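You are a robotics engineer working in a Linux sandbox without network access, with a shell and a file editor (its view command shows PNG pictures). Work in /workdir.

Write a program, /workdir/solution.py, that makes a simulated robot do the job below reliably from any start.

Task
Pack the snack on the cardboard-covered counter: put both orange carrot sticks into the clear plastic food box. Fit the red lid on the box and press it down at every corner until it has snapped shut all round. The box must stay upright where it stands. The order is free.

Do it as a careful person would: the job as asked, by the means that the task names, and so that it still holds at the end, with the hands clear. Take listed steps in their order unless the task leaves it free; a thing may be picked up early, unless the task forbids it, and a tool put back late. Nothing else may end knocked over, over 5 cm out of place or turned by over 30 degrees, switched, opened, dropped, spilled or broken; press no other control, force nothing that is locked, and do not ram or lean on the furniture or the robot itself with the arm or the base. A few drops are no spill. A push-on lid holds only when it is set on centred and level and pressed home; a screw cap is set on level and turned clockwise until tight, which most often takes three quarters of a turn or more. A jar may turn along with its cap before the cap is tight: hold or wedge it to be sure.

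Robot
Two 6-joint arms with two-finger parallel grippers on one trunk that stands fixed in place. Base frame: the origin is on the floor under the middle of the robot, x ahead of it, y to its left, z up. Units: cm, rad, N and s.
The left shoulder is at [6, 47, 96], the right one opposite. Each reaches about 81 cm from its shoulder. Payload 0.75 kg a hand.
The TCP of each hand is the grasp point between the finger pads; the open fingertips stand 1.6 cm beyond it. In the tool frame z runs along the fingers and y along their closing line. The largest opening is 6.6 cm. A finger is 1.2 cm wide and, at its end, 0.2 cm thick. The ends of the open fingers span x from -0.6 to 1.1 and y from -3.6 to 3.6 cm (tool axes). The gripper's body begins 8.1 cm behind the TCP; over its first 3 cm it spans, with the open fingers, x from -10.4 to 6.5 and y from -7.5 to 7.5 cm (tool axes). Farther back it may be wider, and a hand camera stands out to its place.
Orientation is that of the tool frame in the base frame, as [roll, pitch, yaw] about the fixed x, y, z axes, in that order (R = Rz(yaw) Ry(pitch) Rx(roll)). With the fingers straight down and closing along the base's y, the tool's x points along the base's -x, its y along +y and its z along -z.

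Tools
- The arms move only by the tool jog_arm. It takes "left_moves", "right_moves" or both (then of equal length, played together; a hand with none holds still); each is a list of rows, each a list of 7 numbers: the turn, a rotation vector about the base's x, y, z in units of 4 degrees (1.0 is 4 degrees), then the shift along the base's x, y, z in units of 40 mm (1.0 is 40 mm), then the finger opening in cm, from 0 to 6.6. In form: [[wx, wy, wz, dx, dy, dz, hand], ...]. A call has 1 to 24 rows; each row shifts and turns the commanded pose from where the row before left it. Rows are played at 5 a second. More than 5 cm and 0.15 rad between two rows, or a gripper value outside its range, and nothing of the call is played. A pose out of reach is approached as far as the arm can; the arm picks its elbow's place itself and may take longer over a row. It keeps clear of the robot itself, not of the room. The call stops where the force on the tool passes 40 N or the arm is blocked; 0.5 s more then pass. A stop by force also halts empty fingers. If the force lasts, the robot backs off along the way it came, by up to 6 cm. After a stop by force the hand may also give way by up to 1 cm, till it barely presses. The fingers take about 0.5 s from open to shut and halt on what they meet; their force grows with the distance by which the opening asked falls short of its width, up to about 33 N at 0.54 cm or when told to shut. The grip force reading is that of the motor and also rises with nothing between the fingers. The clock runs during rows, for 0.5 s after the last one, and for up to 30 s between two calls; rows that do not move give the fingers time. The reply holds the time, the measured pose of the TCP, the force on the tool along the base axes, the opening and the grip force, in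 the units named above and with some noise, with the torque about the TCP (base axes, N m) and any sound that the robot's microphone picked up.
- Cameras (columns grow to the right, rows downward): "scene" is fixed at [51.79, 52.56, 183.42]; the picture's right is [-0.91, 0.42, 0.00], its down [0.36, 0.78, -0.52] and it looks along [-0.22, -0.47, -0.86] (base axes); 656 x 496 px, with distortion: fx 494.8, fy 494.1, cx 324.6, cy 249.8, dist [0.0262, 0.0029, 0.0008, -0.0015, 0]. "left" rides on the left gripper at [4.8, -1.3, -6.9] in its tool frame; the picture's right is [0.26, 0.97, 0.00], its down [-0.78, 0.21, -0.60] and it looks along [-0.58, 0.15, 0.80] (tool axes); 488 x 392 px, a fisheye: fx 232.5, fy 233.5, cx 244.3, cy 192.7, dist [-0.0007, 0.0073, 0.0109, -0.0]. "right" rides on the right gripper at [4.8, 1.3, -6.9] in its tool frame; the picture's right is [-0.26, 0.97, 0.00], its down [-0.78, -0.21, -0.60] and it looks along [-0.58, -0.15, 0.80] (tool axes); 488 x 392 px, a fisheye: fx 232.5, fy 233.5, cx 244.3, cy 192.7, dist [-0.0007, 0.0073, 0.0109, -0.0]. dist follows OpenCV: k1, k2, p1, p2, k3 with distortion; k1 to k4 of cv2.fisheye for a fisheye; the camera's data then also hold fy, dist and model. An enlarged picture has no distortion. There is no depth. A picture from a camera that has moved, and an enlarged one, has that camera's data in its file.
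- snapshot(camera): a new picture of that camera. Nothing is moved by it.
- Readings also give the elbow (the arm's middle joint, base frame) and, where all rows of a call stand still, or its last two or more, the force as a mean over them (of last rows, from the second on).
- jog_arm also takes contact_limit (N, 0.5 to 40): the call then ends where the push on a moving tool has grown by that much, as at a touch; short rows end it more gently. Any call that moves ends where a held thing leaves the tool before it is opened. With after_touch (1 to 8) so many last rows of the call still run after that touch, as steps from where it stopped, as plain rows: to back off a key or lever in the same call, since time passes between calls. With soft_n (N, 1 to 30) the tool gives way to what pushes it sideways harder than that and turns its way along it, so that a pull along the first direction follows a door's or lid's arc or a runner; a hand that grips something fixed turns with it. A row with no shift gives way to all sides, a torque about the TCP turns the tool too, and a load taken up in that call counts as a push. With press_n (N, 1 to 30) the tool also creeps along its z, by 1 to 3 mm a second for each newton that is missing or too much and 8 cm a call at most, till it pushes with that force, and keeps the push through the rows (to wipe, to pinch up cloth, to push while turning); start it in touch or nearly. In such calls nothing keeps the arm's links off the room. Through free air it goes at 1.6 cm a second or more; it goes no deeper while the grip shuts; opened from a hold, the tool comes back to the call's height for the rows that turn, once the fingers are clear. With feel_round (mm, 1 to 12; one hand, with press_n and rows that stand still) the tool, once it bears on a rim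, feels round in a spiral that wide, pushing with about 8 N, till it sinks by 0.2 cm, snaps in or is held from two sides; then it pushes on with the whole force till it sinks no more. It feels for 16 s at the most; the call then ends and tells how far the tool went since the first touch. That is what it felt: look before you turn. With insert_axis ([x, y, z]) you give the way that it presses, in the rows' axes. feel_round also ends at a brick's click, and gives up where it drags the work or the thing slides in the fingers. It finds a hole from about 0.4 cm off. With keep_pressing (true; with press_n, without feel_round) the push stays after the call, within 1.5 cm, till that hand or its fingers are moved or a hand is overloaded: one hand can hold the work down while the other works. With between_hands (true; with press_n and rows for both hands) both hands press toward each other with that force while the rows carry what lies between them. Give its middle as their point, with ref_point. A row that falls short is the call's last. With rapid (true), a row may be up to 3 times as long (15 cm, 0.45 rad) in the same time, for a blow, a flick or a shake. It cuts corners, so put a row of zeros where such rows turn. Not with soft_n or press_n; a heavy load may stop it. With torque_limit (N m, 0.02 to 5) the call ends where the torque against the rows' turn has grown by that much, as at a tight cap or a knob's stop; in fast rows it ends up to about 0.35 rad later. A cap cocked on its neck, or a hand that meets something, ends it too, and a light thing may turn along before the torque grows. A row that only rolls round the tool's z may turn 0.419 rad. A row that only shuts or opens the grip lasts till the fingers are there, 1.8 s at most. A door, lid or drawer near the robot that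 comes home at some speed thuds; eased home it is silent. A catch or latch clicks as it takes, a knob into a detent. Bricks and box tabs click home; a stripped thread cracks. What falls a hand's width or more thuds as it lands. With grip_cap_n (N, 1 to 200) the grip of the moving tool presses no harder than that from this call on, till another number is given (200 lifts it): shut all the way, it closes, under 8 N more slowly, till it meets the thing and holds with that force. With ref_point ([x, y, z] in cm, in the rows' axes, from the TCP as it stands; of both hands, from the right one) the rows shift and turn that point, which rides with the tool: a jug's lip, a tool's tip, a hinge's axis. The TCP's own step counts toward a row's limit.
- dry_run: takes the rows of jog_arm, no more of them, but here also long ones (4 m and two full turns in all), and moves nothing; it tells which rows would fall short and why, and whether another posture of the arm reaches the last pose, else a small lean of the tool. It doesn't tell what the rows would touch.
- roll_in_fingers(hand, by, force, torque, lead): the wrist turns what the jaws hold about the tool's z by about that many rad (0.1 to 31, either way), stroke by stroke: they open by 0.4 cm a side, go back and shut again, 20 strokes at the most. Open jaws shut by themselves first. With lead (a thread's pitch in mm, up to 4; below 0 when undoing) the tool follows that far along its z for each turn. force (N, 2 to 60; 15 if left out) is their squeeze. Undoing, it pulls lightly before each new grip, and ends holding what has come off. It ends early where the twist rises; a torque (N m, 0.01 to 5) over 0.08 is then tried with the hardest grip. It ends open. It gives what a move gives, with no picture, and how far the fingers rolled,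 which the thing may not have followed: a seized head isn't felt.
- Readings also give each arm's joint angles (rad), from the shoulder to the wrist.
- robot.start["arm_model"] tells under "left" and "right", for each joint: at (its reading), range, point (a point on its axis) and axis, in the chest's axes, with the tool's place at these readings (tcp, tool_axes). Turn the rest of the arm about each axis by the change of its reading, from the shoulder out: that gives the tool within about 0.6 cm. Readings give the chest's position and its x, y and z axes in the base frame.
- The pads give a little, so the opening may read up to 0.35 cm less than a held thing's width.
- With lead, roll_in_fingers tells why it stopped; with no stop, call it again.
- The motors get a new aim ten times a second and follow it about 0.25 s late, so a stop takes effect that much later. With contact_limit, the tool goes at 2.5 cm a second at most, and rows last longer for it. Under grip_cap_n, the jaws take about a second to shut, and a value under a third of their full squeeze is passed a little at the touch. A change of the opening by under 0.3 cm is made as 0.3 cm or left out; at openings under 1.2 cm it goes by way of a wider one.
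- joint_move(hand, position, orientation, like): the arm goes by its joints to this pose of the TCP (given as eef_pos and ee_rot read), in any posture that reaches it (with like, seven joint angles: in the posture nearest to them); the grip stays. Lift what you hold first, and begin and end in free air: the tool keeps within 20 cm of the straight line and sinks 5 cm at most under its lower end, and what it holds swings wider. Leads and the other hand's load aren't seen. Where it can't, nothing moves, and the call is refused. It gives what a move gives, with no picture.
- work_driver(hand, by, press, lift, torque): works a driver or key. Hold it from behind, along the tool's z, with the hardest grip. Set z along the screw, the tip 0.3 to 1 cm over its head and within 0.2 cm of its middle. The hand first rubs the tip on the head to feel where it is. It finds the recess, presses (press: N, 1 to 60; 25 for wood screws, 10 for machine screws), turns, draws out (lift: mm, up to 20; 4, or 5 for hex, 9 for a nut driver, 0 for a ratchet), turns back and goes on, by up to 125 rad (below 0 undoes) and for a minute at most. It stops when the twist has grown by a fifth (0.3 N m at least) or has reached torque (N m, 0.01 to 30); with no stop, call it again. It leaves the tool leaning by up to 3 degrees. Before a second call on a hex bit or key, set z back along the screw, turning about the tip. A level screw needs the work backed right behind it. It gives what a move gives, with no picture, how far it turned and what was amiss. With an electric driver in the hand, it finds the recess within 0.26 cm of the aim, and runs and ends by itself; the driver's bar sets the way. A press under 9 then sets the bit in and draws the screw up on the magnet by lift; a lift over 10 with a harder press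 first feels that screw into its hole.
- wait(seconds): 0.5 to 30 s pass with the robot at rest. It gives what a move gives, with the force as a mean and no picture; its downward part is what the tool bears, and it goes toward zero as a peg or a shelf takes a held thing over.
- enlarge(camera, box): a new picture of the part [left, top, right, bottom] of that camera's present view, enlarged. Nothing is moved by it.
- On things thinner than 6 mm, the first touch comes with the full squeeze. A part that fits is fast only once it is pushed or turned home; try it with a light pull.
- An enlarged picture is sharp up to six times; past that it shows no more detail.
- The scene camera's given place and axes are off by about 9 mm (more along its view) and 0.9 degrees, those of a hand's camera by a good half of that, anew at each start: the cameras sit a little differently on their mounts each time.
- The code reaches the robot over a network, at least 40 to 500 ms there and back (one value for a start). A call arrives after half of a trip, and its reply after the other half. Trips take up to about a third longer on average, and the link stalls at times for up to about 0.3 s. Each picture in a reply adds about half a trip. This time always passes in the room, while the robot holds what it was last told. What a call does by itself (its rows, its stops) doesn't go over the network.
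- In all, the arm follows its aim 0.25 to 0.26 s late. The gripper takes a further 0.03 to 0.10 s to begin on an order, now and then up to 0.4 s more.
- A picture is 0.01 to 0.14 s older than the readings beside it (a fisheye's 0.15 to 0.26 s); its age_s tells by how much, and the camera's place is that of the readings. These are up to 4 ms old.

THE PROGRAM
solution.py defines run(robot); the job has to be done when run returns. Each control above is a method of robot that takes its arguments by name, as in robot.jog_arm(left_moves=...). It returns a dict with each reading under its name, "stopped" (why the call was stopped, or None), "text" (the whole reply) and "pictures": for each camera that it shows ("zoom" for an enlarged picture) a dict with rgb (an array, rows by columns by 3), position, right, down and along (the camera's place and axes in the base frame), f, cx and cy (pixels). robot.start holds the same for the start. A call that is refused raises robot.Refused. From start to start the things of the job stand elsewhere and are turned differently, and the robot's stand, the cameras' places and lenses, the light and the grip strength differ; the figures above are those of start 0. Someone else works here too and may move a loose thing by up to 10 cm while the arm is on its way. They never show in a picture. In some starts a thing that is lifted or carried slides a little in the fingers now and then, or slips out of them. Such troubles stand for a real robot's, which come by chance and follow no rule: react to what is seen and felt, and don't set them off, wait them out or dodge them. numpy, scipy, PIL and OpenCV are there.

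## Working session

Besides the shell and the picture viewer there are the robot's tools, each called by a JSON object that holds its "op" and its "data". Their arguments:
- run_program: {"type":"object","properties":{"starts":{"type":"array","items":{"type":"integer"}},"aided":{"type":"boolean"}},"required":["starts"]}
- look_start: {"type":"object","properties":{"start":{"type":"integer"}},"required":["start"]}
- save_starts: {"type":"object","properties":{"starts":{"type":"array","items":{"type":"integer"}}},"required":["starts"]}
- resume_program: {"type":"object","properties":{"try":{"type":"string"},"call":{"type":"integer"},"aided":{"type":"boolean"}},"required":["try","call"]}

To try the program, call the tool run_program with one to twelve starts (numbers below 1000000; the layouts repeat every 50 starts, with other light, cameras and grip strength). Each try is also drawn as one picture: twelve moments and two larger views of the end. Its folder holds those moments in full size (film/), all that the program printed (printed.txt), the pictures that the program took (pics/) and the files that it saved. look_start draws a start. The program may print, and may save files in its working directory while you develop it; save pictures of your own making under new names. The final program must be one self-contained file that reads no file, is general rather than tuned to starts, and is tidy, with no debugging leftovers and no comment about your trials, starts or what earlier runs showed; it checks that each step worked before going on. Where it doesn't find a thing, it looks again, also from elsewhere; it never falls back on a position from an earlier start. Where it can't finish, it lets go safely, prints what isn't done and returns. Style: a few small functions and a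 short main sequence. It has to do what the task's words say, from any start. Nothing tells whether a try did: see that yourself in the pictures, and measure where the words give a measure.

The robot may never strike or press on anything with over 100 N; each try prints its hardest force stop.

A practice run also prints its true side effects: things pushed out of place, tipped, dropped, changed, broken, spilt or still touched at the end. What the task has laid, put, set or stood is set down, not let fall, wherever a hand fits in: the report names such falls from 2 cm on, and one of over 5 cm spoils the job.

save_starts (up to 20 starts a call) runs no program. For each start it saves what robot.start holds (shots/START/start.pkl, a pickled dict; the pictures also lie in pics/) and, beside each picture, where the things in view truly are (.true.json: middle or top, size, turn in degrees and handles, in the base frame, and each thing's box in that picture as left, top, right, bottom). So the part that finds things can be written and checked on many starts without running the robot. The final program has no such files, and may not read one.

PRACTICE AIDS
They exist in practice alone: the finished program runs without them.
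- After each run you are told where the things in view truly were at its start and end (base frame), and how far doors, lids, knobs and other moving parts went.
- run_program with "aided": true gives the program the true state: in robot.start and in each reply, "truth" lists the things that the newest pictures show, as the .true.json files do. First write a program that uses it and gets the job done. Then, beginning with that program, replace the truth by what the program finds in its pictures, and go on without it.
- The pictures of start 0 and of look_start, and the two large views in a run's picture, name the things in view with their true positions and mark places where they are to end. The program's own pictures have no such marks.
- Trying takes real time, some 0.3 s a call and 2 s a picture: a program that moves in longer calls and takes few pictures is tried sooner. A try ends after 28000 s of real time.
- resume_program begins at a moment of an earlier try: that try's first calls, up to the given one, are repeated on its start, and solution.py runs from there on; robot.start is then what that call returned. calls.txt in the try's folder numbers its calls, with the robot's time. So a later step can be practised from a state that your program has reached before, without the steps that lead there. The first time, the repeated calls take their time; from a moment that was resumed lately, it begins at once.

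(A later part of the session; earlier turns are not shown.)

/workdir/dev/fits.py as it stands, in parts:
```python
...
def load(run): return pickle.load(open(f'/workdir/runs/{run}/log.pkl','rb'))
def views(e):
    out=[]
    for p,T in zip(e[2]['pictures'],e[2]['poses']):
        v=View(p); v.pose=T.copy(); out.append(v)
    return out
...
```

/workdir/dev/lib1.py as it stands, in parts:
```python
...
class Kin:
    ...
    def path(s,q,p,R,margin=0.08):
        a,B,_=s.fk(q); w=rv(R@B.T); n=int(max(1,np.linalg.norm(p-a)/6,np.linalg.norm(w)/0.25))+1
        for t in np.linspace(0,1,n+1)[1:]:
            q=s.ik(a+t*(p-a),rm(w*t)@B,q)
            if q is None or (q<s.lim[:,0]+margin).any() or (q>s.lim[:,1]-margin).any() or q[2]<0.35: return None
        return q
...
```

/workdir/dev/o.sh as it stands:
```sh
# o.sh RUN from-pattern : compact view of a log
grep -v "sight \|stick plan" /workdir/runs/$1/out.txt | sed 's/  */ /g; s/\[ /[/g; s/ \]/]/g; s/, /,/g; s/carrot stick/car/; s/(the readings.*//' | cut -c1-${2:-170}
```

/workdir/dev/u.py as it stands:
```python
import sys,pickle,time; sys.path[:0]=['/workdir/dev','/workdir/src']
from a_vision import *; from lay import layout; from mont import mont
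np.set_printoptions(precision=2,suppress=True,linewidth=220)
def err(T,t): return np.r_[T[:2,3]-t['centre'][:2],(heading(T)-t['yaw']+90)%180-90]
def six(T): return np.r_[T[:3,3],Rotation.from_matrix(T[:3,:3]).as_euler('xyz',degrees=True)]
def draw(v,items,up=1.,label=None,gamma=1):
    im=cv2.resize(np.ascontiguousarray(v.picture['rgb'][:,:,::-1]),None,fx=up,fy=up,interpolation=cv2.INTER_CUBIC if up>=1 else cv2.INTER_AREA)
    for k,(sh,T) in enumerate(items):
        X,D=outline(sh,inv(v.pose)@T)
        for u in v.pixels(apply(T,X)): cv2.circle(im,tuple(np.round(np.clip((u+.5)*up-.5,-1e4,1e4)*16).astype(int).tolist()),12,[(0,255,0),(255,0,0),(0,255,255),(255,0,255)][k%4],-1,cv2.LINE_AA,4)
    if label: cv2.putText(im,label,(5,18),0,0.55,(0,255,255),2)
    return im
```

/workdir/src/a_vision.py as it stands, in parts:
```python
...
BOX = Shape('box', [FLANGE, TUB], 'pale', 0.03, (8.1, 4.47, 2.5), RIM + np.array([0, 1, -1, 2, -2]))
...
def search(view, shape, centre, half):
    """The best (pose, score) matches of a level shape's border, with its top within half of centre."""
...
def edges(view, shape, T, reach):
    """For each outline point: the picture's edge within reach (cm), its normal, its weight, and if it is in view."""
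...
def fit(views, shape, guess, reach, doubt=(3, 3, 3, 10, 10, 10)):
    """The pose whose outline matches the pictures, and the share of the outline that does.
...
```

```bash
cd /workdir; for s in 1 13; do echo == $s; sh dev/o.sh 020_start$s 170 | sed -n '/lid plan/,$p' | head -70; done
```

```text
== 1
 lid plan -28 2 0 [0,0]
 close lid [36.23 -27.13 94.66 0.27 0.24 89.66] 0.97 [(36.0,-27.0,93.3,-90.0,0)]
 close lid [36.22 -27.13 94.64 0.2 0.23 89.44] 0.96 [(36.0,-27.0,93.3,-90.0,0)]
 close lid [36.27 -27.13 94.67 -0.03 0.3 89.37] 0.93 [(36.0,-27.0,93.3,-90.0,0)]
 gripped 1.93 [(35.9,-27.0,93.4,-90.0,1)]
 held lid [0.16 0.11 -0.08 -0.84 0.12 0.33] 0.90 1.93 [(36.0,-26.9,97.4,-90.0,1)]
 see [-1.18 0.26 6.12 -12.85 -5.27 -0.09] 0.89 true [1.08 -0.21 6.] 1 tilt 14 142
 box [-0. -0.01 0. 0.06 -0. 0.05] 0.90
 goal [-0.6 0.8 4.6 -10. -5. -0.]
 see [-0.7 0.88 4.53 -10.18 -4.97 0.11] 0.88 true [0.65 -0.84 4.4] 1 tilt 12 144
 goal [-0.6 0.8 3. -10. -5. -0.]
 see [-0.63 0.7 2.78 -10.15 -4.79 0.27] 0.98 true [0.49 -0.61 2.7] 1 tilt 12 149
 goal [0.1 0.8 3. -10. -5. -0.]
 see [0.18 0.9 3.02 -9.86 -5.13 0.21] 0.91 true [0.14 -0.84 2.9] 1 tilt 12 152
 goal [0.5 0.8 2. -10. 0. 0.]
 see [0.51 0.83 2.06 -9.99 -0.38 0.21] 0.95 true [-0.05 -0.8 1.9] 1 tilt 11 155
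 goal [0.45 -0.05 2.15 -13. 0. 0.]
 see [0.53 0.06 2.33 -12.54 0.35 -0.19] 0.92 true [0. -0.51 2.3] 1 tilt 13 158
 see [0.52 0.09 1.46 -9.16 0.22 -0.02] 0.99 true [-0.1 -0.49 1.4] 1 tilt 10 161
! the lid does not sit level on the box 161 295.0
find lid [40.82 -4.12 98.44 0. 0. 11.85] right 164 303.7
 found [41.43 -4.14 98.66 -10.89 1.02 11.17] [(41.7,-4.0,98.1,-168.0,10)] skew [-1.19 -1.17 0.03]
 lid plan -20 0 0 [0,0]
 close lid [41.82 -4.04 99.19 -9.73 0.91 11.14] 0.92 [(41.7,-4.0,98.1,-168.0,10)]
 close lid [41.89 -4.07 99.17 -9.76 0.81 10.98] 0.90 [(41.7,-4.0,98.1,-168.0,10)]
 close lid [41.91 -4.08 99.16 -9.87 0.69 10.91] 0.92 [(41.7,-4.0,98.1,-168.0,10)]
 gripped 1.93 [(41.6,-3.7,98.2,-168.0,10)]
 held lid [-0.08 0.26 -0.08 -0.47 0.58 -0.47] 0.87 1.93 [(41.8,-3.7,101.7,-168.0,10)]
! the lid did not sit right 186 336.0
find lid [34.27 -27.85 92.82 0. 0. 91.45] right 198 359.7
 found [35.22 -27.22 94.21 0. 0. 89.64] [(35.4,-27.0,93.3,-90.0,0)] skew [-1.31 -1.64 0.04]
 lid plan -28 2 0 [0,0]
 close lid [35.63 -27.14 94.55 -0.16 0.31 90.02] 0.98 [(35.4,-27.0,93.3,-90.0,0)]
 close lid [35.65 -27.15 94.58 -0.23 0.36 89.84] 0.93 [(35.4,-27.0,93.3,-90.0,0)]
 close lid [35.64 -27.13 94.6 -0.4 0.39 89.77] 0.93 [(35.4,-27.0,93.3,-90.0,0)]
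 gripped 1.93 [(35.4,-27.1,93.4,-90.0,0)]
 held lid [0.17 0.03 0.08 -0.03 -0.05 0.17] 0.88 1.93 [(35.5,-27.0,97.4,-90.0,1)]
 see [-1.28 0.38 4.91 -12.09 -4.75 0.42] 0.87 true [1.26 -0.35 4.7] 1 tilt 13 232
 box [-0.01 0.03 0. 0.05 -0.01 0.04] 0.88
 goal [-0.6 0.8 4.6 -10. -5. -0.]
 see [-0.6 0.71 4.34 -10.61 -5.1 -0.19] 0.90 true [0.47 -0.7 4.3] 0 tilt 12 237
 goal [-0.6 0.8 3. -10. -5. -0.]
 see [-0.5 0.86 3.2 -9.67 -5.04 -0.06] 0.97 true [0.36 -0.78 3.1] 0 tilt 11 242
 goal [0.1 0.8 3. -10. -5. -0.]
 see [0.03 0.97 2.83 -10.35 -5.05 0.01] 0.97 true [0.1 -1.04 2.8] 1 tilt 12 245
 goal [0.5 0.8 2. -10. 0. 0.]
 see [0.47 0.78 2.02 -9.88 0.07 0.13] 0.97 true [-0.05 -0.8 1.9] 1 tilt 10 248
 goal [0.45 -0.05 2.15 -13. 0. 0.]
 see [0.49 -0.08 2.24 -13.09 0.12 0.26] 0.97 true [0.14 -0.33 2.2] 1 tilt 14 251
 see [0.41 -0.05 1.72 -9.71 -2.17 0.85] 1.00 true [0.12 -0.43 1.6] 1 tilt 10 254
! the lid does not sit level on the box 254 443.5
! Not done: the cars are in the box,but the lid is not shut.
! end 256 450.8
== 13
 lid plan 28 2 0 [180,180]
 close lid [40.73 -26.52 93.68 0.56 -0.17 -88.11] 0.79 [(41.0,-27.0,93.3,-90.0,0)]
 close lid [40.67 -26.48 93.72 0.48 0.02 -87.73] 0.78 [(41.0,-27.0,93.3,-90.0,0)]
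 close lid [40.58 -26.47 93.82 0.12 -0.05 -87.75] 0.75 [(41.0,-27.0,93.3,-90.0,0)]
 gripped 1.94 [(41.1,-27.0,93.4,-90.0,1)]
 held lid [0.06 0.07 -0.18 -2.96 0.24 -0.44] 0.73 1.93 [(40.9,-27.0,97.1,-90.0,3)]
 see [0.24 0.7 6.13 -13.94 -4.54 -0.61] 0.85 true [0.27 0.5 5.8] -1 tilt 15 221
 box [0. 0.02 0. 0.04 -0.01 0.14] 0.99
 goal [-0.6 0.8 4.6 -10. -5. -0.]
 see [-0.49 0.97 4.89 -9.62 -5.18 -0.51] 0.87 true [-0.36 0.83 4.6] 0 tilt 11 226
 goal [-0.6 0.8 3. -10. -5. -0.]
 see [-0.59 0.97 2.94 -9.98 -5.1 -0.03] 0.93 true [-0.55 0.77 2.6] 0 tilt 12 229
 goal [0.1 0.8 3. -10. -5. -0.]
 see [0.14 0.84 2.95 -10.17 -4.68 0.42] 0.88 true [-0.08 0.6 2.7] 0 tilt 12 232
 goal [0.5 0.8 2. -10. 0. 0.]
 see [0.53 0.87 1.92 -10.19 -0.08 0.72] 0.94 true [-0.01 0.73 1.7] 0 tilt 11 235
 goal [0.45 -0.05 2.15 -13. 0. 0.]
 see [0.47 -0.18 1.88 -13.17 0.43 0.3] 0.94 true [0.04 0.54 1.6] 1 tilt 14 238
 see [0.59 -0.31 1.61 -9.43 0.24 -1.55] 0.99 true [0.06 0.76 1.3] 0 tilt 10 241
! the lid does not sit level on the box 241 428.9
find lid [48.18 -11.9 99.18 0. 0. 161.5] right 244 436.4
 found [47.77 -10.71 98.67 11.14 0.09 161.21] [(47.8,-10.6,98.0,-19.0,10)] skew [0.24 1. -0.03]
 lid plan 0 0 180 [180,180]
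 close lid [47.67 -10.59 98.34 -10.55 -0.41 -18.77] 0.87 [(47.8,-10.6,98.0,-19.0,10)]
 close lid [47.59 -10.52 98.52 -11.34 -0.88 -20.1] 0.80 [(47.8,-10.6,98.0,-19.0,10)]
 close lid [47.56 -10.51 98.62 -11.64 -1.17 -20.65] 0.81 [(47.8,-10.6,98.0,-19.0,10)]
 gripped 1.9 [(47.9,-10.6,98.3,-20.0,4)]
 held lid [0.05 0.22 0.46 5.84 1.11 1.83] 0.79 1.9 [(47.8,-10.5,102.1,-20.0,4)]
! the lid did not sit right 268 471.9
 >> 275 484.8 ['stopped in row 4 (right hand): the held thing left the tool; the commanded pose is now the measured one']
! the right arm was stopped: stopped in row 4 (right hand): the held thing left the tool; the commanded pose is now the measured one
find lid [43.24 -29.21 95.05 0. 0. 86.17] right 279 493.2
 found [42.27 -28.59 94.07 0. 0. 85.96] [(42.6,-28.1,93.3,-94.0,0)] skew [0.02 1.21 -0.03]
 lid plan 28 3.5 0 [180,180]
 close lid [42.13 -27.52 93.72 -0.52 -0.52 -92.29] 0.81 [(42.6,-28.1,93.3,-94.0,0)]
 close lid [42.16 -27.44 93.78 -0.42 -0.33 -92.01] 0.82 [(42.6,-28.1,93.3,-94.0,0)]
 close lid [42.12 -27.43 93.79 -0.44 -0.2 -91.8] 0.77 [(42.6,-28.1,93.3,-94.0,0)]
 gripped 1.93 [(42.6,-28.1,93.3,-94.0,0)]
 held lid [-0. 0.16 -0.13 -0.17 -0.38 -0.46] 0.74 1.93 [(42.4,-27.9,97.0,-93.0,1)]
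 see [0.02 0.18 6.44 -8.86 -4.74 -1.08] 0.88 true [0.19 0.07 6.2] -2 tilt 10 315
 box [-0.01 0.01 -0. 0.02 0. 0.23] 0.98
 goal [-0.6 0.8 4.6 -10. -5. -0.]
 see [-0.44 0.87 4.32 -10.23 -5.16 -0.06] 0.87 true [-0.27 0.75 4.1] -1 tilt 12 320
 goal [-0.6 0.8 3. -10. -5. -0.]
 see [-0.6 0.82 3.05 -10.03 -4.79 -0.32] 0.93 true [-0.43 0.59 2.7] -1 tilt 12 325
 goal [0.1 0.8 3. -10. -5. -0.]
 see [0.18 0.83 2.95 -10.4 -4.81 -0.04] 0.87 true [-0.12 0.6 2.7] 1 tilt 12 328
 goal [0.5 0.8 2. -10. 0. 0.]
 see [0.52 0.77 2.05 -9.83 -0.15 0.15] 0.93 true [0.07 0.67 1.7] 1 tilt 10 330
 goal [0.45 -0.05 2.15 -13. 0. 0.]
 see [0.58 0.04 1.97 -13.18 0.07 -0.01] 0.95 true [0.02 0.22 1.7] 0 tilt 14 333
 see [0.57 -0.05 1.65 -8.77 0.2 -0.09] 0.99 true [0.03 0.22 1.4] -1 tilt 9 336
! the lid does not sit level on the box 336 575.4
! Not done: the cars are in the box,but the lid is not shut.
! end 338 582.8
```

```bash
cd /workdir; cat dev/o.sh; cat dev/zz.py; cat dev/calls.py; ls runs/020_start1; cat runs/020_start1/printed.txt | tail -30
```

```text
# o.sh RUN from-pattern : compact view of a log
grep -v "sight \|stick plan" /workdir/runs/$1/out.txt | sed 's/  */ /g; s/\[ /[/g; s/ \]/]/g; s/, /,/g; s/carrot stick/car/; s/(the readings.*//' | cut -c1-${2:-170}
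from fits import *
ims=[]
for a in sys.argv[2:]:
    run,ns=a.split(':'); L=[e for e in load(run) if e[0]=='call']
    for n in ns.split(','):
        p=list(L[int(n)][3]['pictures'].values())[0]; im=np.ascontiguousarray(p['rgb'][:,:,::-1]); im=cv2.resize(im,(440,int(440*im.shape[0]/im.shape[1])),interpolation=cv2.INTER_AREA)
        cv2.putText(im,run[-7:]+' '+n,(5,18),0,.55,(0,255,255),2); ims.append(im)
c=int(sys.argv[1]); h=max(i.shape[0] for i in ims); M=np.zeros((h*((len(ims)+c-1)//c),440*c,3),np.uint8)
for k,i in enumerate(ims): M[k//c*h:k//c*h+i.shape[0],k%c*440:k%c*440+440]=i
cv2.imwrite('/workdir/v/a.png',M)
from fits import *
L=[e for e in load(sys.argv[1]) if e[0]=='call']; a,b=int(sys.argv[2]),int(sys.argv[3]); sides=sys.argv[4:] or ['left']
for i in range(a,min(b+1,len(L))):
    _,name,k,r=L[i]
    if 'left_eef_pos' not in r: print(i,name); continue
    n=len(k.get('left_moves',k.get('right_moves',[])))
    print(i,name[:3],n,r['t'],*[f"{s[0]} {np.array(r[s+'_eef_pos'])} {np.array(r[s+'_joint angles'])[[0,1,3,4,5,6]]} F{np.array(r[s+'_force']).round()} o{r[s+'_opening']}" for s in sides],[' '.join(map(str,(t['name'][:1],*t['centre'],int(t['yaw']),t['tilt']))) for t in r.get('truth',[]) if t['name'] in ('food box','lid')] if len(sys.argv)<6 else '',r['stopped'] or '')
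calls.txt
film
film.png
log.pkl
out.txt
pics
printed.txt
solution.py
! sticks seen 0.00 0 31.3
! sticks seen 0.84 1 130.8
! sticks seen 1.35 2 218.3
! the lid does not sit level on the box 161 295.0
! the lid did not sit right 186 336.0
! the lid does not sit level on the box 254 443.5
! Not done: the carrot sticks are in the box, but the lid is not shut.
! end 256 450.8
```

```bash
cd /workdir/dev; python3 zz.py 3 020_start1:158,161,254 020_start13:238,241,336; cat fz.py; cat fits.py
```

```text
"""fz.py COLS RUN:i,j ... : overlays cropped round the thing"""
from fits import *
ims=[]
for a in sys.argv[2:]:
    run,ns=a.split(':'); F=[e for e in load(run) if e[0]=='fit']
    for n in ns.split(','):
        e=F[int(n)]; v=views(e)[0]; sh=SH[e[1]]; P=v.pixels(apply(e[3][0],np.vstack(sh.parts))); c=(P.min(0)+P.max(0))/2; h=(P.max(0)-P.min(0)).max()*.62; up=220/h
        im=draw(v,[(sh,e[3][0])],up); im=cv2.getRectSubPix(im,(440,440),tuple(map(float,c*up)))
        cv2.putText(im,f'{run[-7:]} {n} n{e[2]["n"]} q{e[3][1]:.2f}',(5,18),0,.55,(0,255,255),2); ims.append(im)
c=int(sys.argv[1]); M=np.zeros((440*((len(ims)+c-1)//c),440*c,3),np.uint8)
for k,i in enumerate(ims): M[k//c*440:k//c*440+440,k%c*440:k%c*440+440]=i
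cv2.imwrite('/workdir/v/a.png',M)
from u import *
SH={'red':LID,'pale':BOX,'orange':CARROT,'dark':FINGERS}
def load(run): return pickle.load(open(f'/workdir/runs/{run}/log.pkl','rb'))
def views(e):
    out=[]
    for p,T in zip(e[2]['pictures'],e[2]['poses']):
        v=View(p); v.pose=T.copy(); out.append(v)
    return out
if __name__=='__main__':
    L=load(sys.argv[1]); F=[e for e in L if e[0]=='fit']
    ns=[int(a) for a in sys.argv[2].split(',')] if len(sys.argv)>2 else None
    if ns is None:
        for i,e in enumerate(F): print(i,e[1],e[2]['n'],six(e[3][0]),'%.2f'%e[3][1],e[2]['reach'])
    else:
        ims=[]
        for i in ns:
            e=F[i]
            for v in views(e):
                up=float(sys.argv[3]) if len(sys.argv)>3 else 1.3
                ims.append(draw(v,[(SH[e[1]],e[3][0])],up*488/v.picture['rgb'].shape[1],f'{i} n{e[2]["n"]} q{e[3][1]:.2f}'))
        mont(ims,int(sys.argv[4]) if len(sys.argv)>4 else 2,'/workdir/v/a.png') if False else None
        h=max(i.shape[0] for i in ims); w=max(i.shape[1] for i in ims); c=int(sys.argv[4]) if len(sys.argv)>4 else 2
        M=np.zeros((h*((len(ims)+c-1)//c),w*c,3),np.uint8)
        for k,i in enumerate(ims): M[k//c*h:k//c*h+i.shape[0],k%c*w:k%c*w+i.shape[1]]=i
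        cv2.imwrite('/workdir/v/a.png',M)
```

View /workdir/v/a.png

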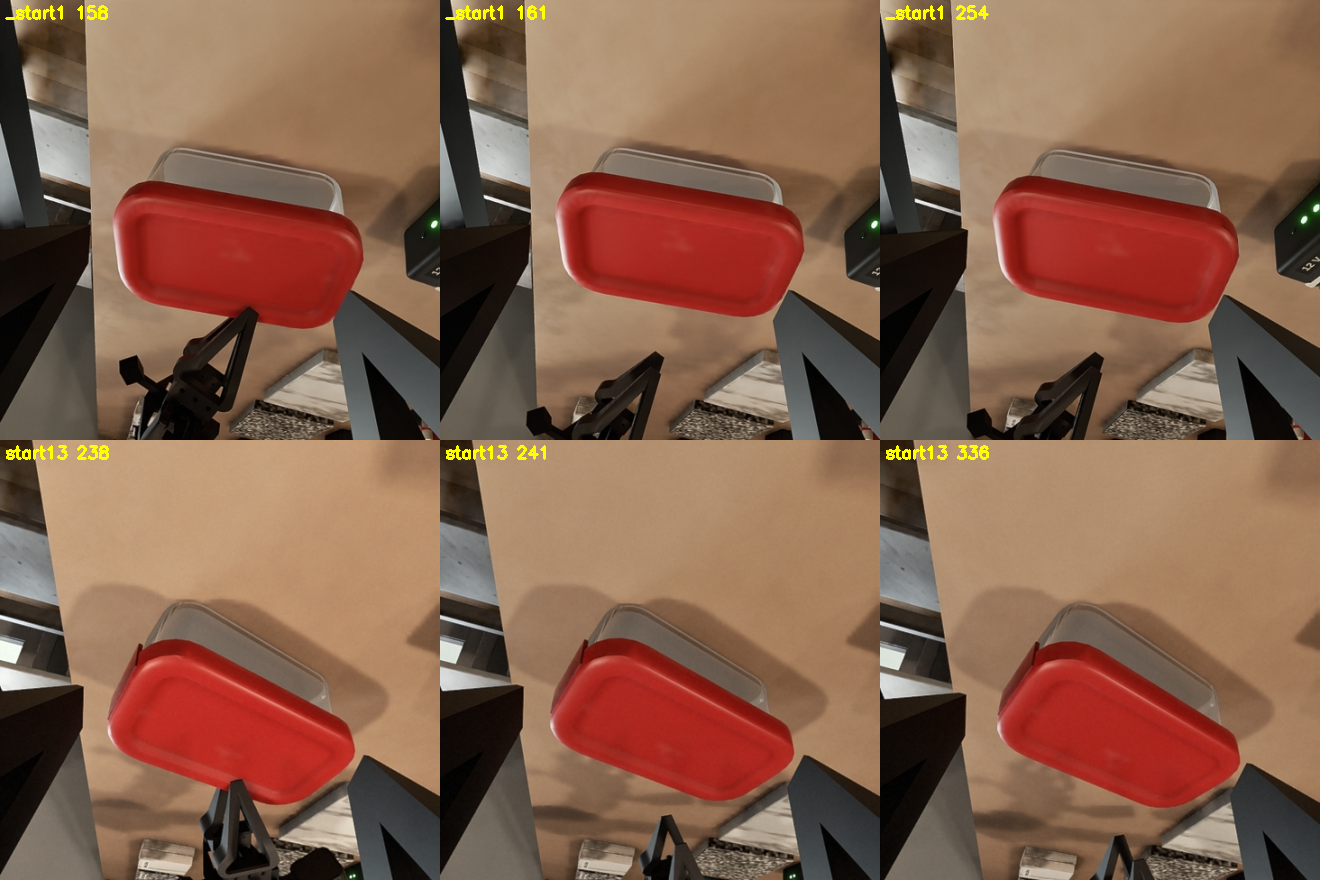

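```bash
cd /workdir; sed -n '/lid plan/,$p' runs/020_start9/out.txt | cut -c1-150 | head -40; echo ==26; tail -22 runs/020_start26/out.txt | cut -c1-150; echo == 8; sh dev/o.sh 020_start8 170 | sed -n '20,48p'; cd dev; python3 zz.py 3 020_start9:119,131,143
```

```text
  lid plan -28 0 0 [0, 0]
    sight box [38.8  1.  98.3] q 0.79 s 0.40
    sight box [43.8 -1.1 93.9] q 0.26 s 0.57
    sight box [41.1  3.3 98.2] q 0.28 s 0.50
    sight box [ 39.5   6.2 101.1] q 0.30 s 0.37
! the left camera does not find the box 119 247.8
find lid [ 37.97 -18.49  95.14   0.     0.    89.06] right 122 261.8
    sight box [37.5  2.9 97.6] q 0.90 s 0.94
    sight lid [ 35.9 -21.9  94. ] q 0.97 s 1.15
  found [ 35.74 -21.44  93.96   0.     0.    90.51] [(36.0, -22.0, 93.3, -90.0, 0)] skew [ 0.15  1.26 -0.01]
  lid plan -28 0 0 [0, 0]
    sight box [38.8  1.  98.2] q 0.80 s 0.41
    sight box [41.6  2.6 97.5] q 0.30 s 0.50
    sight box [43.9 -1.4 93.6] q 0.24 s 0.58
! the left camera does not find the box 131 291.8
find lid [ 38.03 -18.33  95.26   0.     0.    88.92] right 134 306.3
    sight box [37.4  2.8 97.6] q 0.90 s 0.96
    sight lid [ 35.9 -21.9  94. ] q 0.97 s 1.17
  found [ 35.76 -21.38  93.92   0.     0.    90.44] [(36.0, -22.0, 93.3, -90.0, 0)] skew [ 0.33  1.17 -0.01]
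  lid plan -28 0 0 [0, 0]
    sight box [38.9  1.1 98. ] q 0.80 s 0.41
    sight box [42.1  1.6 96.6] q 0.28 s 0.56
    sight box [43.9 -1.4 93.6] q 0.25 s 0.46
! the left camera does not find the box 143 333.5
! Not done: the carrot sticks are in the box, but the lid is not shut.
! end 145 347.0
==26
  laid 1.06 [(42.8, -4.9, 93.5, -178.0, 13), (43.6, -5.7, 92.4, -1.0, 1)] [(44.3, -3.7, 94.5, -177.0, 0)]
  opened [(42.8, -4.5, 92.9, 177.0, 65), (43.6, -5.8, 92.4, -2.0, 0)] [(44.3, -3.7, 94.5, -177.0, 0)]
find box [44.94 -2.55 97.37  0.    0.    5.15] right 105 225.5
    sight box [44.3 -4.  97.2] q 1.03 s 0.83
  found [44.29 -4.06 97.23  0.    0.    8.2 ] [(44.3, -3.7, 94.5, -177.0, 0)] skew [2.01 1.36 0.04]
! sticks seen 1.86 2 238.2
find lid [ 37.98 -22.56  95.59   0.     0.    90.44] right 112 241.8
    sight lid [ 35.6 -22.5  94.4] q 0.94 s 1.10
  found [ 36.18 -22.53  94.4    0.     0.    94.91] [(36.0, -22.0, 93.3, -90.0, 0)] skew [ 2.   -0.38  0.04]
! the right arm finds no way to hold the lid 115 248.3
find lid [ 37.97 -22.56  95.58   0.     0.    90.43] right 117 254.8
    sight box [44.6 -4.  97.4] q 1.07 s 0.79
    sight lid [ 35.7 -22.6  94.4] q 0.95 s 1.09
  found [ 36.21 -22.53  94.36   0.     0.    94.95] [(36.0, -22.0, 93.3, -90.0, 0)] skew [ 2.14 -0.28  0.05]
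! the right arm finds no way to hold the lid 123 272.1
find lid [ 37.97 -22.56  95.58   0.     0.    90.43] right 125 280.2
    sight box [44.6 -3.9 97.4] q 1.07 s 0.77
    sight lid [ 35.8 -22.5  94.4] q 0.97 s 1.10
  found [ 36.24 -22.48  94.36   0.     0.    94.93] [(36.0, -22.0, 93.3, -90.0, 0)] skew [ 2.21 -0.27  0.05]
! the right arm finds no way to hold the lid 131 297.8
! Not done: the carrot sticks are in the box, but the lid is not shut.
! end 132 304.5
== 8
 close car [43.38 30.53 92.41 0.39 -0.54 81.87] 0.90 [(43.1,30.5,92.0,-96.0,0),(37.7,1.8,92.4,41.0,0)]
 gripped 1.06 [(43.0,30.5,92.1,-96.0,1),(37.7,1.8,92.4,41.0,0)]
 held car [0.16 -0.1 0.24 1.37 -0.46 -0.01] 0.88 1.06 [(43.3,30.8,95.8,-96.0,1),(37.7,1.8,92.4,41.0,0)]
 held car [0.12 0.03 0.04 0.25 0.24 0.2] 0.86 1.06 [(32.7,13.0,110.8,-136.0,10),(37.7,1.8,92.4,41.0,0)]
 close box [38.4 1.14 95.26 -13.2 1.57 40.09] 0.88 [(37.7,2.0,94.5,-137.0,0)]
 >> 89 193.1 ['stopped in row 2 (left hand): the force on the tool passed its limit at 40 N 
! the left arm was stopped: stopped in row 2 (left hand): the force on the tool passed its limit at 40 N 
find box [37.48 1.65 97.35 0. 0. 41.09] left 101 219.1
 found [37.13 1.45 97.29 0. 0. 43.63] [(37.3,1.6,94.5,-134.0,0)] skew [-1.61 1.08 -0.02]
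! sticks seen 0.93 1 233.7
find car [42.93 30.15 91.91 0. 0. 82.42] left 106 233.7
 found [42.86 30.32 92.19 0. 0. 82.33] [(43.2,30.6,92.0,-96.0,0),(37.8,1.4,92.5,40.0,90)] skew [-1.61 1.08 -0.02]
 close car [43.38 30.45 91.87 -0.11 -0.48 81.87] 0.69 [(43.2,30.6,92.0,-96.0,0),(37.8,1.4,92.5,40.0,90)]
 close car [43.43 30.54 92.26 0.12 -0.21 81.86] 0.79 [(43.2,30.6,92.0,-96.0,0),(37.8,1.4,92.5,40.0,90)]
 gripped 1.1 [(43.2,30.6,92.1,-96.0,0),(37.8,1.4,92.5,40.0,90)]
 held car [0.21 -0.06 0.24 1.49 -1.11 0.6] 0.94 1.06 [(43.4,30.4,96.0,-96.0,1),(37.8,1.4,92.5,40.0,90)]
 held car [-0.21 0.05 -0.25 -1.09 -1.86 2.04] 0.85 1.06 [(26.5,4.7,110.8,47.0,14),(37.8,1.4,92.5,40.0,90)]
 close box [37.47 1.52 97.15 -0.04 0.01 43.5] 1.03 [(37.3,1.6,94.5,-134.0,0)]
 laid 1.06 [(37.6,1.7,93.1,-136.0,8),(38.7,0.8,92.5,41.0,88)] [(37.6,1.8,94.5,-134.0,0)]
 opened [(37.6,1.6,92.4,-139.0,0),(39.0,0.5,92.5,41.0,89)] [(37.8,1.6,94.5,-134.0,0)]
find box [37.13 1.45 97.29 0. 0. 43.63] left 145 312.6
 found [37.52 1.24 97.3 0. 0. 43.48] [(37.8,1.6,94.5,-134.0,0)] skew [-1.84 1.34 -0.03]
! sticks seen 1.87 2 330.4
find lid [31.32 -13.25 99.18 0. 0. 87.13] right 153 334.8
 found [30.32 -17.46 94.24 0. 0. 90.94] [(31.0,-17.0,93.3,-90.0,0)] skew [-2.57 0.4 0.03]
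 lid plan -20 0 180 [0,0]
 close lid [31.17 -16.47 94.66 0.66 0.07 88.81] 0.96 [(31.0,-17.0,93.3,-90.0,0)]
 close lid [31.15 -16.48 94.66 0.75 0.26 88.79] 0.91 [(31.0,-17.0,93.3,-90.0,0)]
 close lid [31.18 -16.47 94.64 0.48 0.26 88.63] 0.93 [(31.0,-17.0,93.3,-90.0,0)]
```

View /workdir/v/a.png

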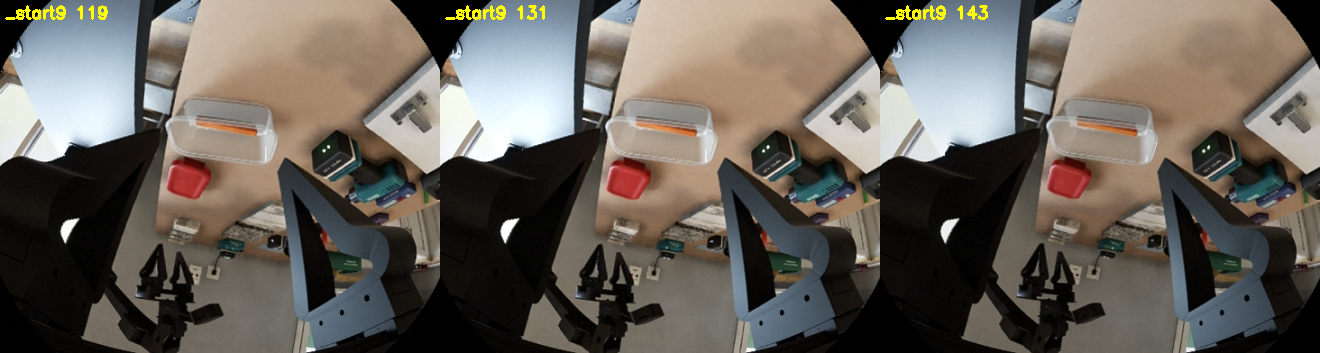

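```bash
cd /workdir; grep -n "sight\|held\|close box\|stick plan" runs/020_start8/out.txt | sed -n '22,48p' | cut -c1-140; cd dev; python3 fits.py 020_start8 | grep -n " pale 8[0-9] " | cut -c1-120; python3 calls.py 020_start8 80 92 left | cut -c1-230
```

```text
37:  stick plan 1.7 [ -2.8    0.68 -11.04   0.23   0.09   0.48   0.36   7.18  -3.67] -0.010814465112685578
38:  stick plan 1.7 [-3.04  0.72 -6.83  0.01  0.13  0.42  0.48  6.62 -0.63] -0.007910280511455342
42:  held carrot stick [ 0.16 -0.1   0.24  1.37 -0.46 -0.01] 0.88 1.06 [(43.3, 30.8, 95.8, -96.0, 1), (37.7, 1.8, 92.4, 41.0, 0)]
43:    sight box [38.4  0.9 94.9] q 1.00 s 0.66
44:  held carrot stick [0.12 0.03 0.04 0.25 0.24 0.2 ] 0.86 1.06 [(32.7, 13.0, 110.8, -136.0, 10), (37.7, 1.8, 92.4, 41.0, 0)]
45:  stick plan 1.7 [ 0.    0.   -0.    0.    0.    0.57  0.    8.42  0.9 ] -0.011936290023547347
46:  stick plan 1.8 [ 0.   -0.   -0.    0.    0.    0.57 -0.    8.42  0.9 ] -0.011936354890378365
47:  close box [ 38.4    1.14  95.26 -13.2    1.57  40.09] 0.88 [(37.7, 2.0, 94.5, -137.0, 0)]
51:    sight box [37.1  1.4 97.3] q 0.98 s 0.84
55:    sight carrot stick [42.9 30.3 92.2] q 0.95 s 0.77
56:    sight carrot stick [42.8 26.1 90.4] q 0.43 s 0.28
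57:    sight carrot stick [43.3 34.8 94.8] q 0.29 s 0.28
59:  stick plan 2.5 [-3.45  0.75  1.98  0.03  0.18  0.46  0.07  7.08 -0.88] -0.011665563357949882
60:  stick plan 2.2 [-3.04  0.71 -6.82  0.    0.04  0.42  0.1   6.63 -0.67] -0.008201390150624904
61:  stick plan 1.7 [ -2.67   0.7  -11.64   0.33   0.06   0.5    0.47   7.37  -4.25] -0.012220027496842478
62:  stick plan 1.7 [-3.03  0.71 -6.81  0.    0.    0.43  0.    6.63 -0.69] -0.008329668381084149
66:  held carrot stick [ 0.21 -0.06  0.24  1.49 -1.11  0.6 ] 0.94 1.06 [(43.4, 30.4, 96.0, -96.0, 1), (37.8, 1.4, 92.5, 40.0, 90)]
67:    sight box [37.   1.2 97.3] q 1.11 s 0.92
68:  held carrot stick [-0.21  0.05 -0.25 -1.09 -1.86  2.04] 0.85 1.06 [(26.5, 4.7, 110.8, 47.0, 14), (37.8, 1.4, 92.5, 40.0, 90)]
69:  stick plan 1.1 [ 0.   -0.    0.    0.2   0.08  0.36  0.18  5.79 -1.82] -0.012284781593923627
70:  stick plan 1.2 [ 0.   -0.    0.    0.01  0.07  0.33  0.2   5.38  0.12] -0.008729631031541896
71:  close box [37.47  1.52 97.15 -0.04  0.01 43.5 ] 1.03 [(37.3, 1.6, 94.5, -134.0, 0)]
75:    sight box [37.5  1.5 97.2] q 0.99 s 0.85
79:    sight box [37.4  1.9 97.6] q 0.98 s 0.81
80:    sight lid [ 30.7 -16.7  94.2] q 0.98 s 1.20
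83:    sight box [37.2  1.4 97.3] q 0.98 s 0.60
88:  held lid [-0.12  0.14  0.03 -2.08 -0.27  0.11] 0.87 1.94 [(31.0, -16.9, 97.3, -90.0, 2)]
77:76 pale 85 [ 38.4    1.14  95.26 -13.2    1.57  40.09] 0.88 0.75
80 jog 6 179.1 l [ 34.55   0.04 100.69] [ 1.06  0.55  0.96 -0.09  1.42 -1.38] F[ 10. -17.   5.] o1.06 ['f 37.7 2.0 94.5 -137 0', 'l 31.0 -17.0 93.3 -90 0'] 
81 jog 2 180.4 l [35.12 -0.1  99.95] [ 1.05  0.58  0.94 -0.08  1.42 -1.38] F[-12.  20.  -9.] o1.06 ['f 37.7 2.0 94.5 -137 0', 'l 31.0 -17.0 93.3 -90 0'] 
82 jog 2 181.9 l [ 34.72  -0.44 100.34] [ 1.05  0.58  0.92 -0.08  1.44 -1.39] F[-1.  2. -8.] o1.06 ['f 37.7 2.0 94.5 -137 0', 'l 31.0 -17.0 93.3 -90 0'] 
83 jog 2 183.3 l [ 35.05  -0.3  100.58] [ 1.05  0.58  0.91 -0.09  1.44 -1.39] F[ 10. -19.   4.] o1.06 ['f 37.7 2.0 94.5 -137 0', 'l 31.0 -17.0 93.3 -90 0'] 
84 wai 0 184.8 l [ 35.07  -0.29 100.61] [ 1.05  0.58  0.91 -0.09  1.44 -1.39] F[ 10. -17.   3.] o1.06 ['f 37.7 2.0 94.5 -137 0', 'l 31.0 -17.0 93.3 -90 0'] 
85 snapshot
86 jog 9 188.4 l [36.19 -1.69 93.5 ] [ 1.04  0.64  1.05 -0.09  1.21 -1.37] F[ 5. -9. 22.] o1.06 ['f 37.2 2.1 94.5 -134 0', 'l 31.0 -17.0 93.3 -90 0'] 
87 jog 2 189.9 l [36.21 -1.77 93.49] [ 1.05  0.65  1.03 -0.1   1.23 -1.37] F[-6. 18. 15.] o1.06 ['f 37.3 2.0 94.5 -134 0', 'l 31.0 -17.0 93.3 -90 0'] 
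88 jog 2 191.3 l [36.23 -1.84 93.46] [ 1.05  0.66  1.03 -0.1   1.23 -1.37] F[-10.  25.  22.] o1.06 ['f 37.3 1.9 94.5 -134 0', 'l 31.0 -17.0 93.3 -90 0'] 
89 jog 2 193.1 l [36.28 -2.09 93.42] [ 1.05  0.66  1.02 -0.1   1.22 -1.37] F[-0. -0.  1.] o1.06 ['f 37.3 1.6 94.5 -134 0', 'l 31.0 -17.0 93.3 -90 0'] stopped in row 2 (left hand): the force on the tool passed its limit at 40 N (th
90 jog 6 195.2 l [ 36.24  -2.18 104.33] [ 1.05  0.69  0.61 -0.09  1.58 -1.4 ] F[-2.  3. -8.] o1.06 ['f 37.3 1.6 94.5 -134 0', 'l 31.0 -17.0 93.3 -90 0'] 
91 jog 12 198.7 l [43.12 27.14 95.36] [ 0.6   0.32  1.52 -0.23  1.42 -1.08] F[ 2. -2.  6.] o1.06 ['f 37.3 1.6 94.5 -134 0'] 
92 jog 2 200.1 l [42.67 26.63 95.46] [ 0.61  0.3   1.54 -0.21  1.4  -1.07] F[15. -9.  0.] o1.06 ['f 37.3 1.6 94.5 -134 0'] 
```

```bash
cd /workdir; python3 - <<'E'
import glob,re
first=[];rest=[]
for f in sorted(glob.glob('runs/01[89]*/out.txt')+glob.glob('runs/020*/out.txt')):
    prev=False
    for l in open(f):
        m=re.match(r'\s+sight (box|lid|carrot stick) \[(.*)\] q (\S+) s (\S+)',l)
        if m:
            (rest if prev else first).append((m[1],float(m[3]),float(m[4]),f[5:16]))
        prev=bool(m)
for n in ('box','lid','carrot stick'):
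    a=sorted([(round(q*s,2),q,s,f) for k,q,s,f in first if k==n]); b=sorted([(round(q*s,2),q,s,f) for k,q,s,f in rest if k==n])[::-1]
    print(n,len(a),len(b)); print(' first',a[:14]); print(' rest',b[:10])
E
```

```text
box 179 130
 first [(0.15, 0.33, 0.44, '019_start8/'), (0.17, 0.44, 0.38, '019_start1/'), (0.18, 0.47, 0.38, '019_start1/'), (0.18, 0.48, 0.37, '019_start8/'), (0.2, 0.47, 0.43, '019_start8/'), (0.2, 0.54, 0.37, '019_start1/'), (0.25, 0.53, 0.48, '019_start22'), (0.26, 0.57, 0.45, '019_start1/'), (0.26, 0.57, 0.46, '019_start22'), (0.27, 0.48, 0.56, '019_start22'), (0.27, 0.57, 0.48, '019_start22'), (0.27, 0.57, 0.48, '019_start22'), (0.27, 0.66, 0.41, '019_start8/'), (0.28, 0.55, 0.5, '019_start22')]
 rest [(0.85, 0.94, 0.9, '020_start9/'), (0.42, 0.59, 0.71, '019_start20'), (0.36, 0.51, 0.7, '019_start13'), (0.34, 0.69, 0.49, '019_start22'), (0.33, 0.5, 0.66, '019_start13'), (0.32, 0.59, 0.55, '019_start22'), (0.31, 0.53, 0.59, '019_start13'), (0.31, 0.41, 0.76, '019_start2/'), (0.3, 0.56, 0.53, '019_start22'), (0.3, 0.52, 0.58, '019_start22')]
lid 22 21
 first [(0.47, 0.85, 0.55, '018_start2/'), (0.59, 0.91, 0.65, '018_start10'), (0.63, 0.99, 0.64, '018_start4/'), (0.67, 0.94, 0.71, '018_start20'), (0.84, 0.94, 0.89, '020_start8/'), (0.86, 0.97, 0.89, '020_start8/'), (0.89, 0.81, 1.1, '018_start2/'), (0.92, 0.86, 1.07, '020_start13'), (0.93, 0.85, 1.09, '018_start10'), (0.99, 0.92, 1.08, '019_start2/'), (1.03, 0.94, 1.1, '020_start26'), (1.04, 0.87, 1.19, '019_start8/'), (1.07, 0.9, 1.19, '019_start2/'), (1.07, 0.94, 1.14, '019_start13')]
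 rest [(1.32, 0.99, 1.33, '018_start20'), (1.26, 0.94, 1.34, '019_start20'), (1.26, 0.94, 1.34, '018_start20'), (1.24, 0.94, 1.32, '018_start20'), (1.2, 1.0, 1.2, '019_start1/'), (1.2, 0.99, 1.21, '019_start8/'), (1.19, 1.0, 1.19, '019_start1/'), (1.18, 0.98, 1.2, '020_start8/'), (1.16, 0.98, 1.18, '018_start2/'), (1.16, 0.9, 1.29, '018_start4/')]
carrot stick 21 141
 first [(0.31, 0.52, 0.6, '018_start4/'), (0.4, 0.57, 0.7, '018_start4/'), (0.51, 0.62, 0.83, '020_start9/'), (0.55, 0.73, 0.76, '020_start9/'), (0.57, 0.66, 0.86, '018_start20'), (0.6, 0.79, 0.76, '019_start8/'), (0.66, 0.78, 0.84, '019_start2/'), (0.66, 0.85, 0.78, '019_start8/'), (0.69, 0.87, 0.79, '019_start8/'), (0.7, 0.87, 0.8, '019_start2/'), (0.71, 0.85, 0.83, '019_start20'), (0.71, 0.92, 0.77, '020_start8/'), (0.71, 0.97, 0.73, '019_start8/'), (0.72, 0.98, 0.73, '020_start8/')]
 rest [(0.81, 1.0, 0.81, '019_start2/'), (0.81, 1.0, 0.81, '018_start2/'), (0.79, 0.99, 0.8, '018_start10'), (0.79, 0.98, 0.81, '020_start26'), (0.79, 0.98, 0.81, '019_start13'), (0.79, 0.97, 0.81, '020_start13'), (0.78, 0.96, 0.81, '020_start13'), (0.77, 0.97, 0.79, '018_start10'), (0.75, 0.89, 0.84, '019_start2/'), (0.74, 1.0, 0.74, '020_start13')]
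```

```bash
cd /workdir/dev; python3 fits.py 020_start8 | sed -n '66,78p' | cut -c1-120; cat ff.py; cat u.py | head -40
```

```text
65 pale 77 [ 38.45   0.95  94.91 -13.18   1.92  40.23] 1.00 1.2
66 pale 77 [ 38.45   0.95  94.91 -13.18   1.93  40.22] 1.00 1.2
67 pale 77 [ 38.45   0.95  94.91 -13.18   1.93  40.22] 1.00 1.2
68 pale 77 [ 38.45   0.95  94.91 -13.18   1.93  40.22] 1.00 1.2
69 pale 77 [ 38.45   0.95  94.91 -13.18   1.89  40.24] 0.99 1.2
70 pale 77 [ 38.45   0.95  94.91 -13.18   1.88  40.25] 0.99 1.2
71 pale 77 [37.23  1.71 97.52  1.15  0.82 40.76] 1.01 1.2
72 pale 77 [ 38.45   0.95  94.92 -13.19   1.99  40.18] 1.00 1.2
73 pale 77 [ 38.45   0.95  94.91 -13.18   1.88  40.25] 0.99 1.2
74 pale 77 [ 38.45   0.95  94.91 -13.18   1.88  40.25] 0.99 1.2
75 orange 79 [ 33.06  13.1  111.22  -3.32   7.91  41.71] 0.86 2
76 pale 85 [ 38.4    1.14  95.26 -13.2    1.57  40.09] 0.88 0.75
77 pale 104 [37.13  1.43 97.3  -0.08  0.03 43.63] 0.98 1.2
from fits import *
ims=[]
for a in sys.argv[2:]:
    run,ns=a.split(':'); F=[e for e in load(run) if e[0]=='fit']
    for n in ns.split(','):
        e=F[int(n)]; v=views(e)[0]; ims.append(draw(v,[(SH[e[1]],e[3][0])],440/v.picture['rgb'].shape[1],f'{run[-7:]} {n} n{e[2]["n"]} q{e[3][1]:.2f}'))
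c=int(sys.argv[1]); h=max(i.shape[0] for i in ims); M=np.zeros((h*((len(ims)+c-1)//c),440*c,3),np.uint8)
for k,i in enumerate(ims): M[k//c*h:k//c*h+i.shape[0],k%c*440:k%c*440+i.shape[1]]=i
cv2.imwrite('/workdir/v/a.png',M)
import sys,pickle,time; sys.path[:0]=['/workdir/dev','/workdir/src']
from a_vision import *; from lay import layout; from mont import mont
np.set_printoptions(precision=2,suppress=True,linewidth=220)
def err(T,t): return np.r_[T[:2,3]-t['centre'][:2],(heading(T)-t['yaw']+90)%180-90]
def six(T): return np.r_[T[:3,3],Rotation.from_matrix(T[:3,:3]).as_euler('xyz',degrees=True)]
def draw(v,items,up=1.,label=None,gamma=1):
    im=cv2.resize(np.ascontiguousarray(v.picture['rgb'][:,:,::-1]),None,fx=up,fy=up,interpolation=cv2.INTER_CUBIC if up>=1 else cv2.INTER_AREA)
    for k,(sh,T) in enumerate(items):
        X,D=outline(sh,inv(v.pose)@T)
        for u in v.pixels(apply(T,X)): cv2.circle(im,tuple(np.round(np.clip((u+.5)*up-.5,-1e4,1e4)*16).astype(int).tolist()),12,[(0,255,0),(255,0,0),(0,255,255),(255,0,255)][k%4],-1,cv2.LINE_AA,4)
    if label: cv2.putText(im,label,(5,18),0,0.55,(0,255,255),2)
    return im
```

```bash
cd /workdir/dev; python3 fz.py 3 020_start8:65,71,76
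```

```text
(no output)
```

View /workdir/v/a.png

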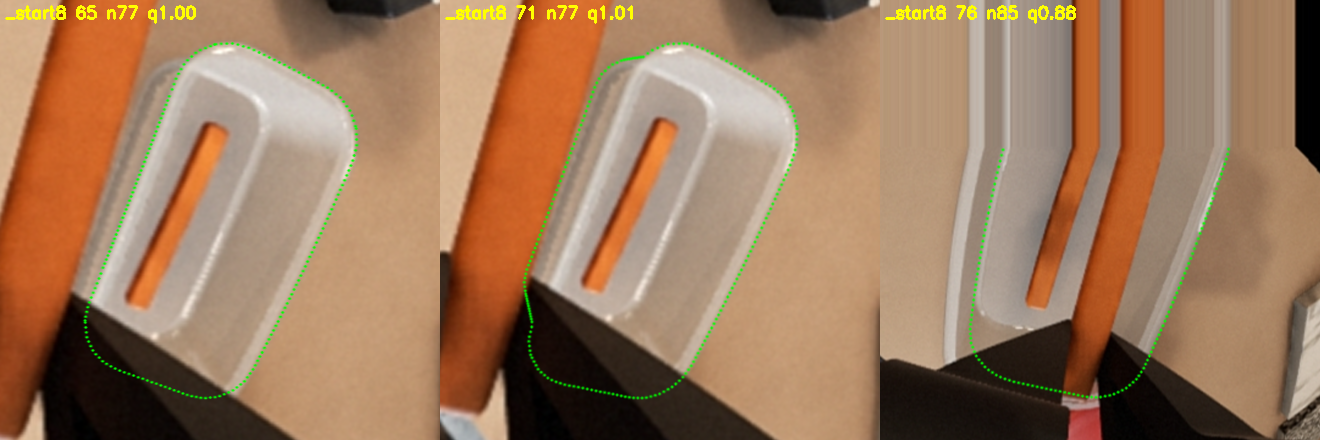

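```bash
cd /workdir/dev; cat > t32.py <<'E'
from fits import *
import glob,os
from multiprocessing import Pool
def job(run):
    out=[]; seen=set()
    try: L=load(run)
    except Exception: return out
    for e in L:
        if e[0]!='fit' or e[1]!='pale' or e[2]['reach']!=1.2 or e[2]['doubt'][0]!=2: continue
        p=e[2]['pictures'][0]
        if p.get('model')!='fisheye' or e[2]['n'] in seen: continue
        seen.add(e[2]['n'])
        calls=[c for c in L if c[0]=='call']
        tr=[t for t in (e[2].get('truth') or []) if t['name']=='food box']
        if not tr: continue
        t=tr[0]; v=views(e)[0]; c=[]
        mid=np.array(t['centre'][:2])+np.random.uniform(-1,1,2)
        for top in BOX.tops:
            for g,s in search(v,BOX,np.r_[mid,top],(13,13)):
                if s>0.2:
                    T,q=fit([v],BOX,g,1.2,(2,2,2,6,6,6))
                    iv=edges(v,BOX,T,0.12)[4].mean()
                    c.append((T,q,s,iv))
        out.append((run,e[2]['n'],t,v.pose,c))
    return out
if __name__=='__main__':
    runs=sorted(os.path.basename(r) for r in glob.glob('/workdir/runs/01[789]*')+glob.glob('/workdir/runs/020*'))
    with Pool(2) as P: R=sum(P.map(job,runs,1),[])
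    pickle.dump(R,open('/tmp/t32.pkl','wb')); print(len(R))
E
export OMP_NUM_THREADS=1; time python3 t32.py
```

```text
217
real	9m8.969s
user	16m55.353s
sys	0m3.948s
```

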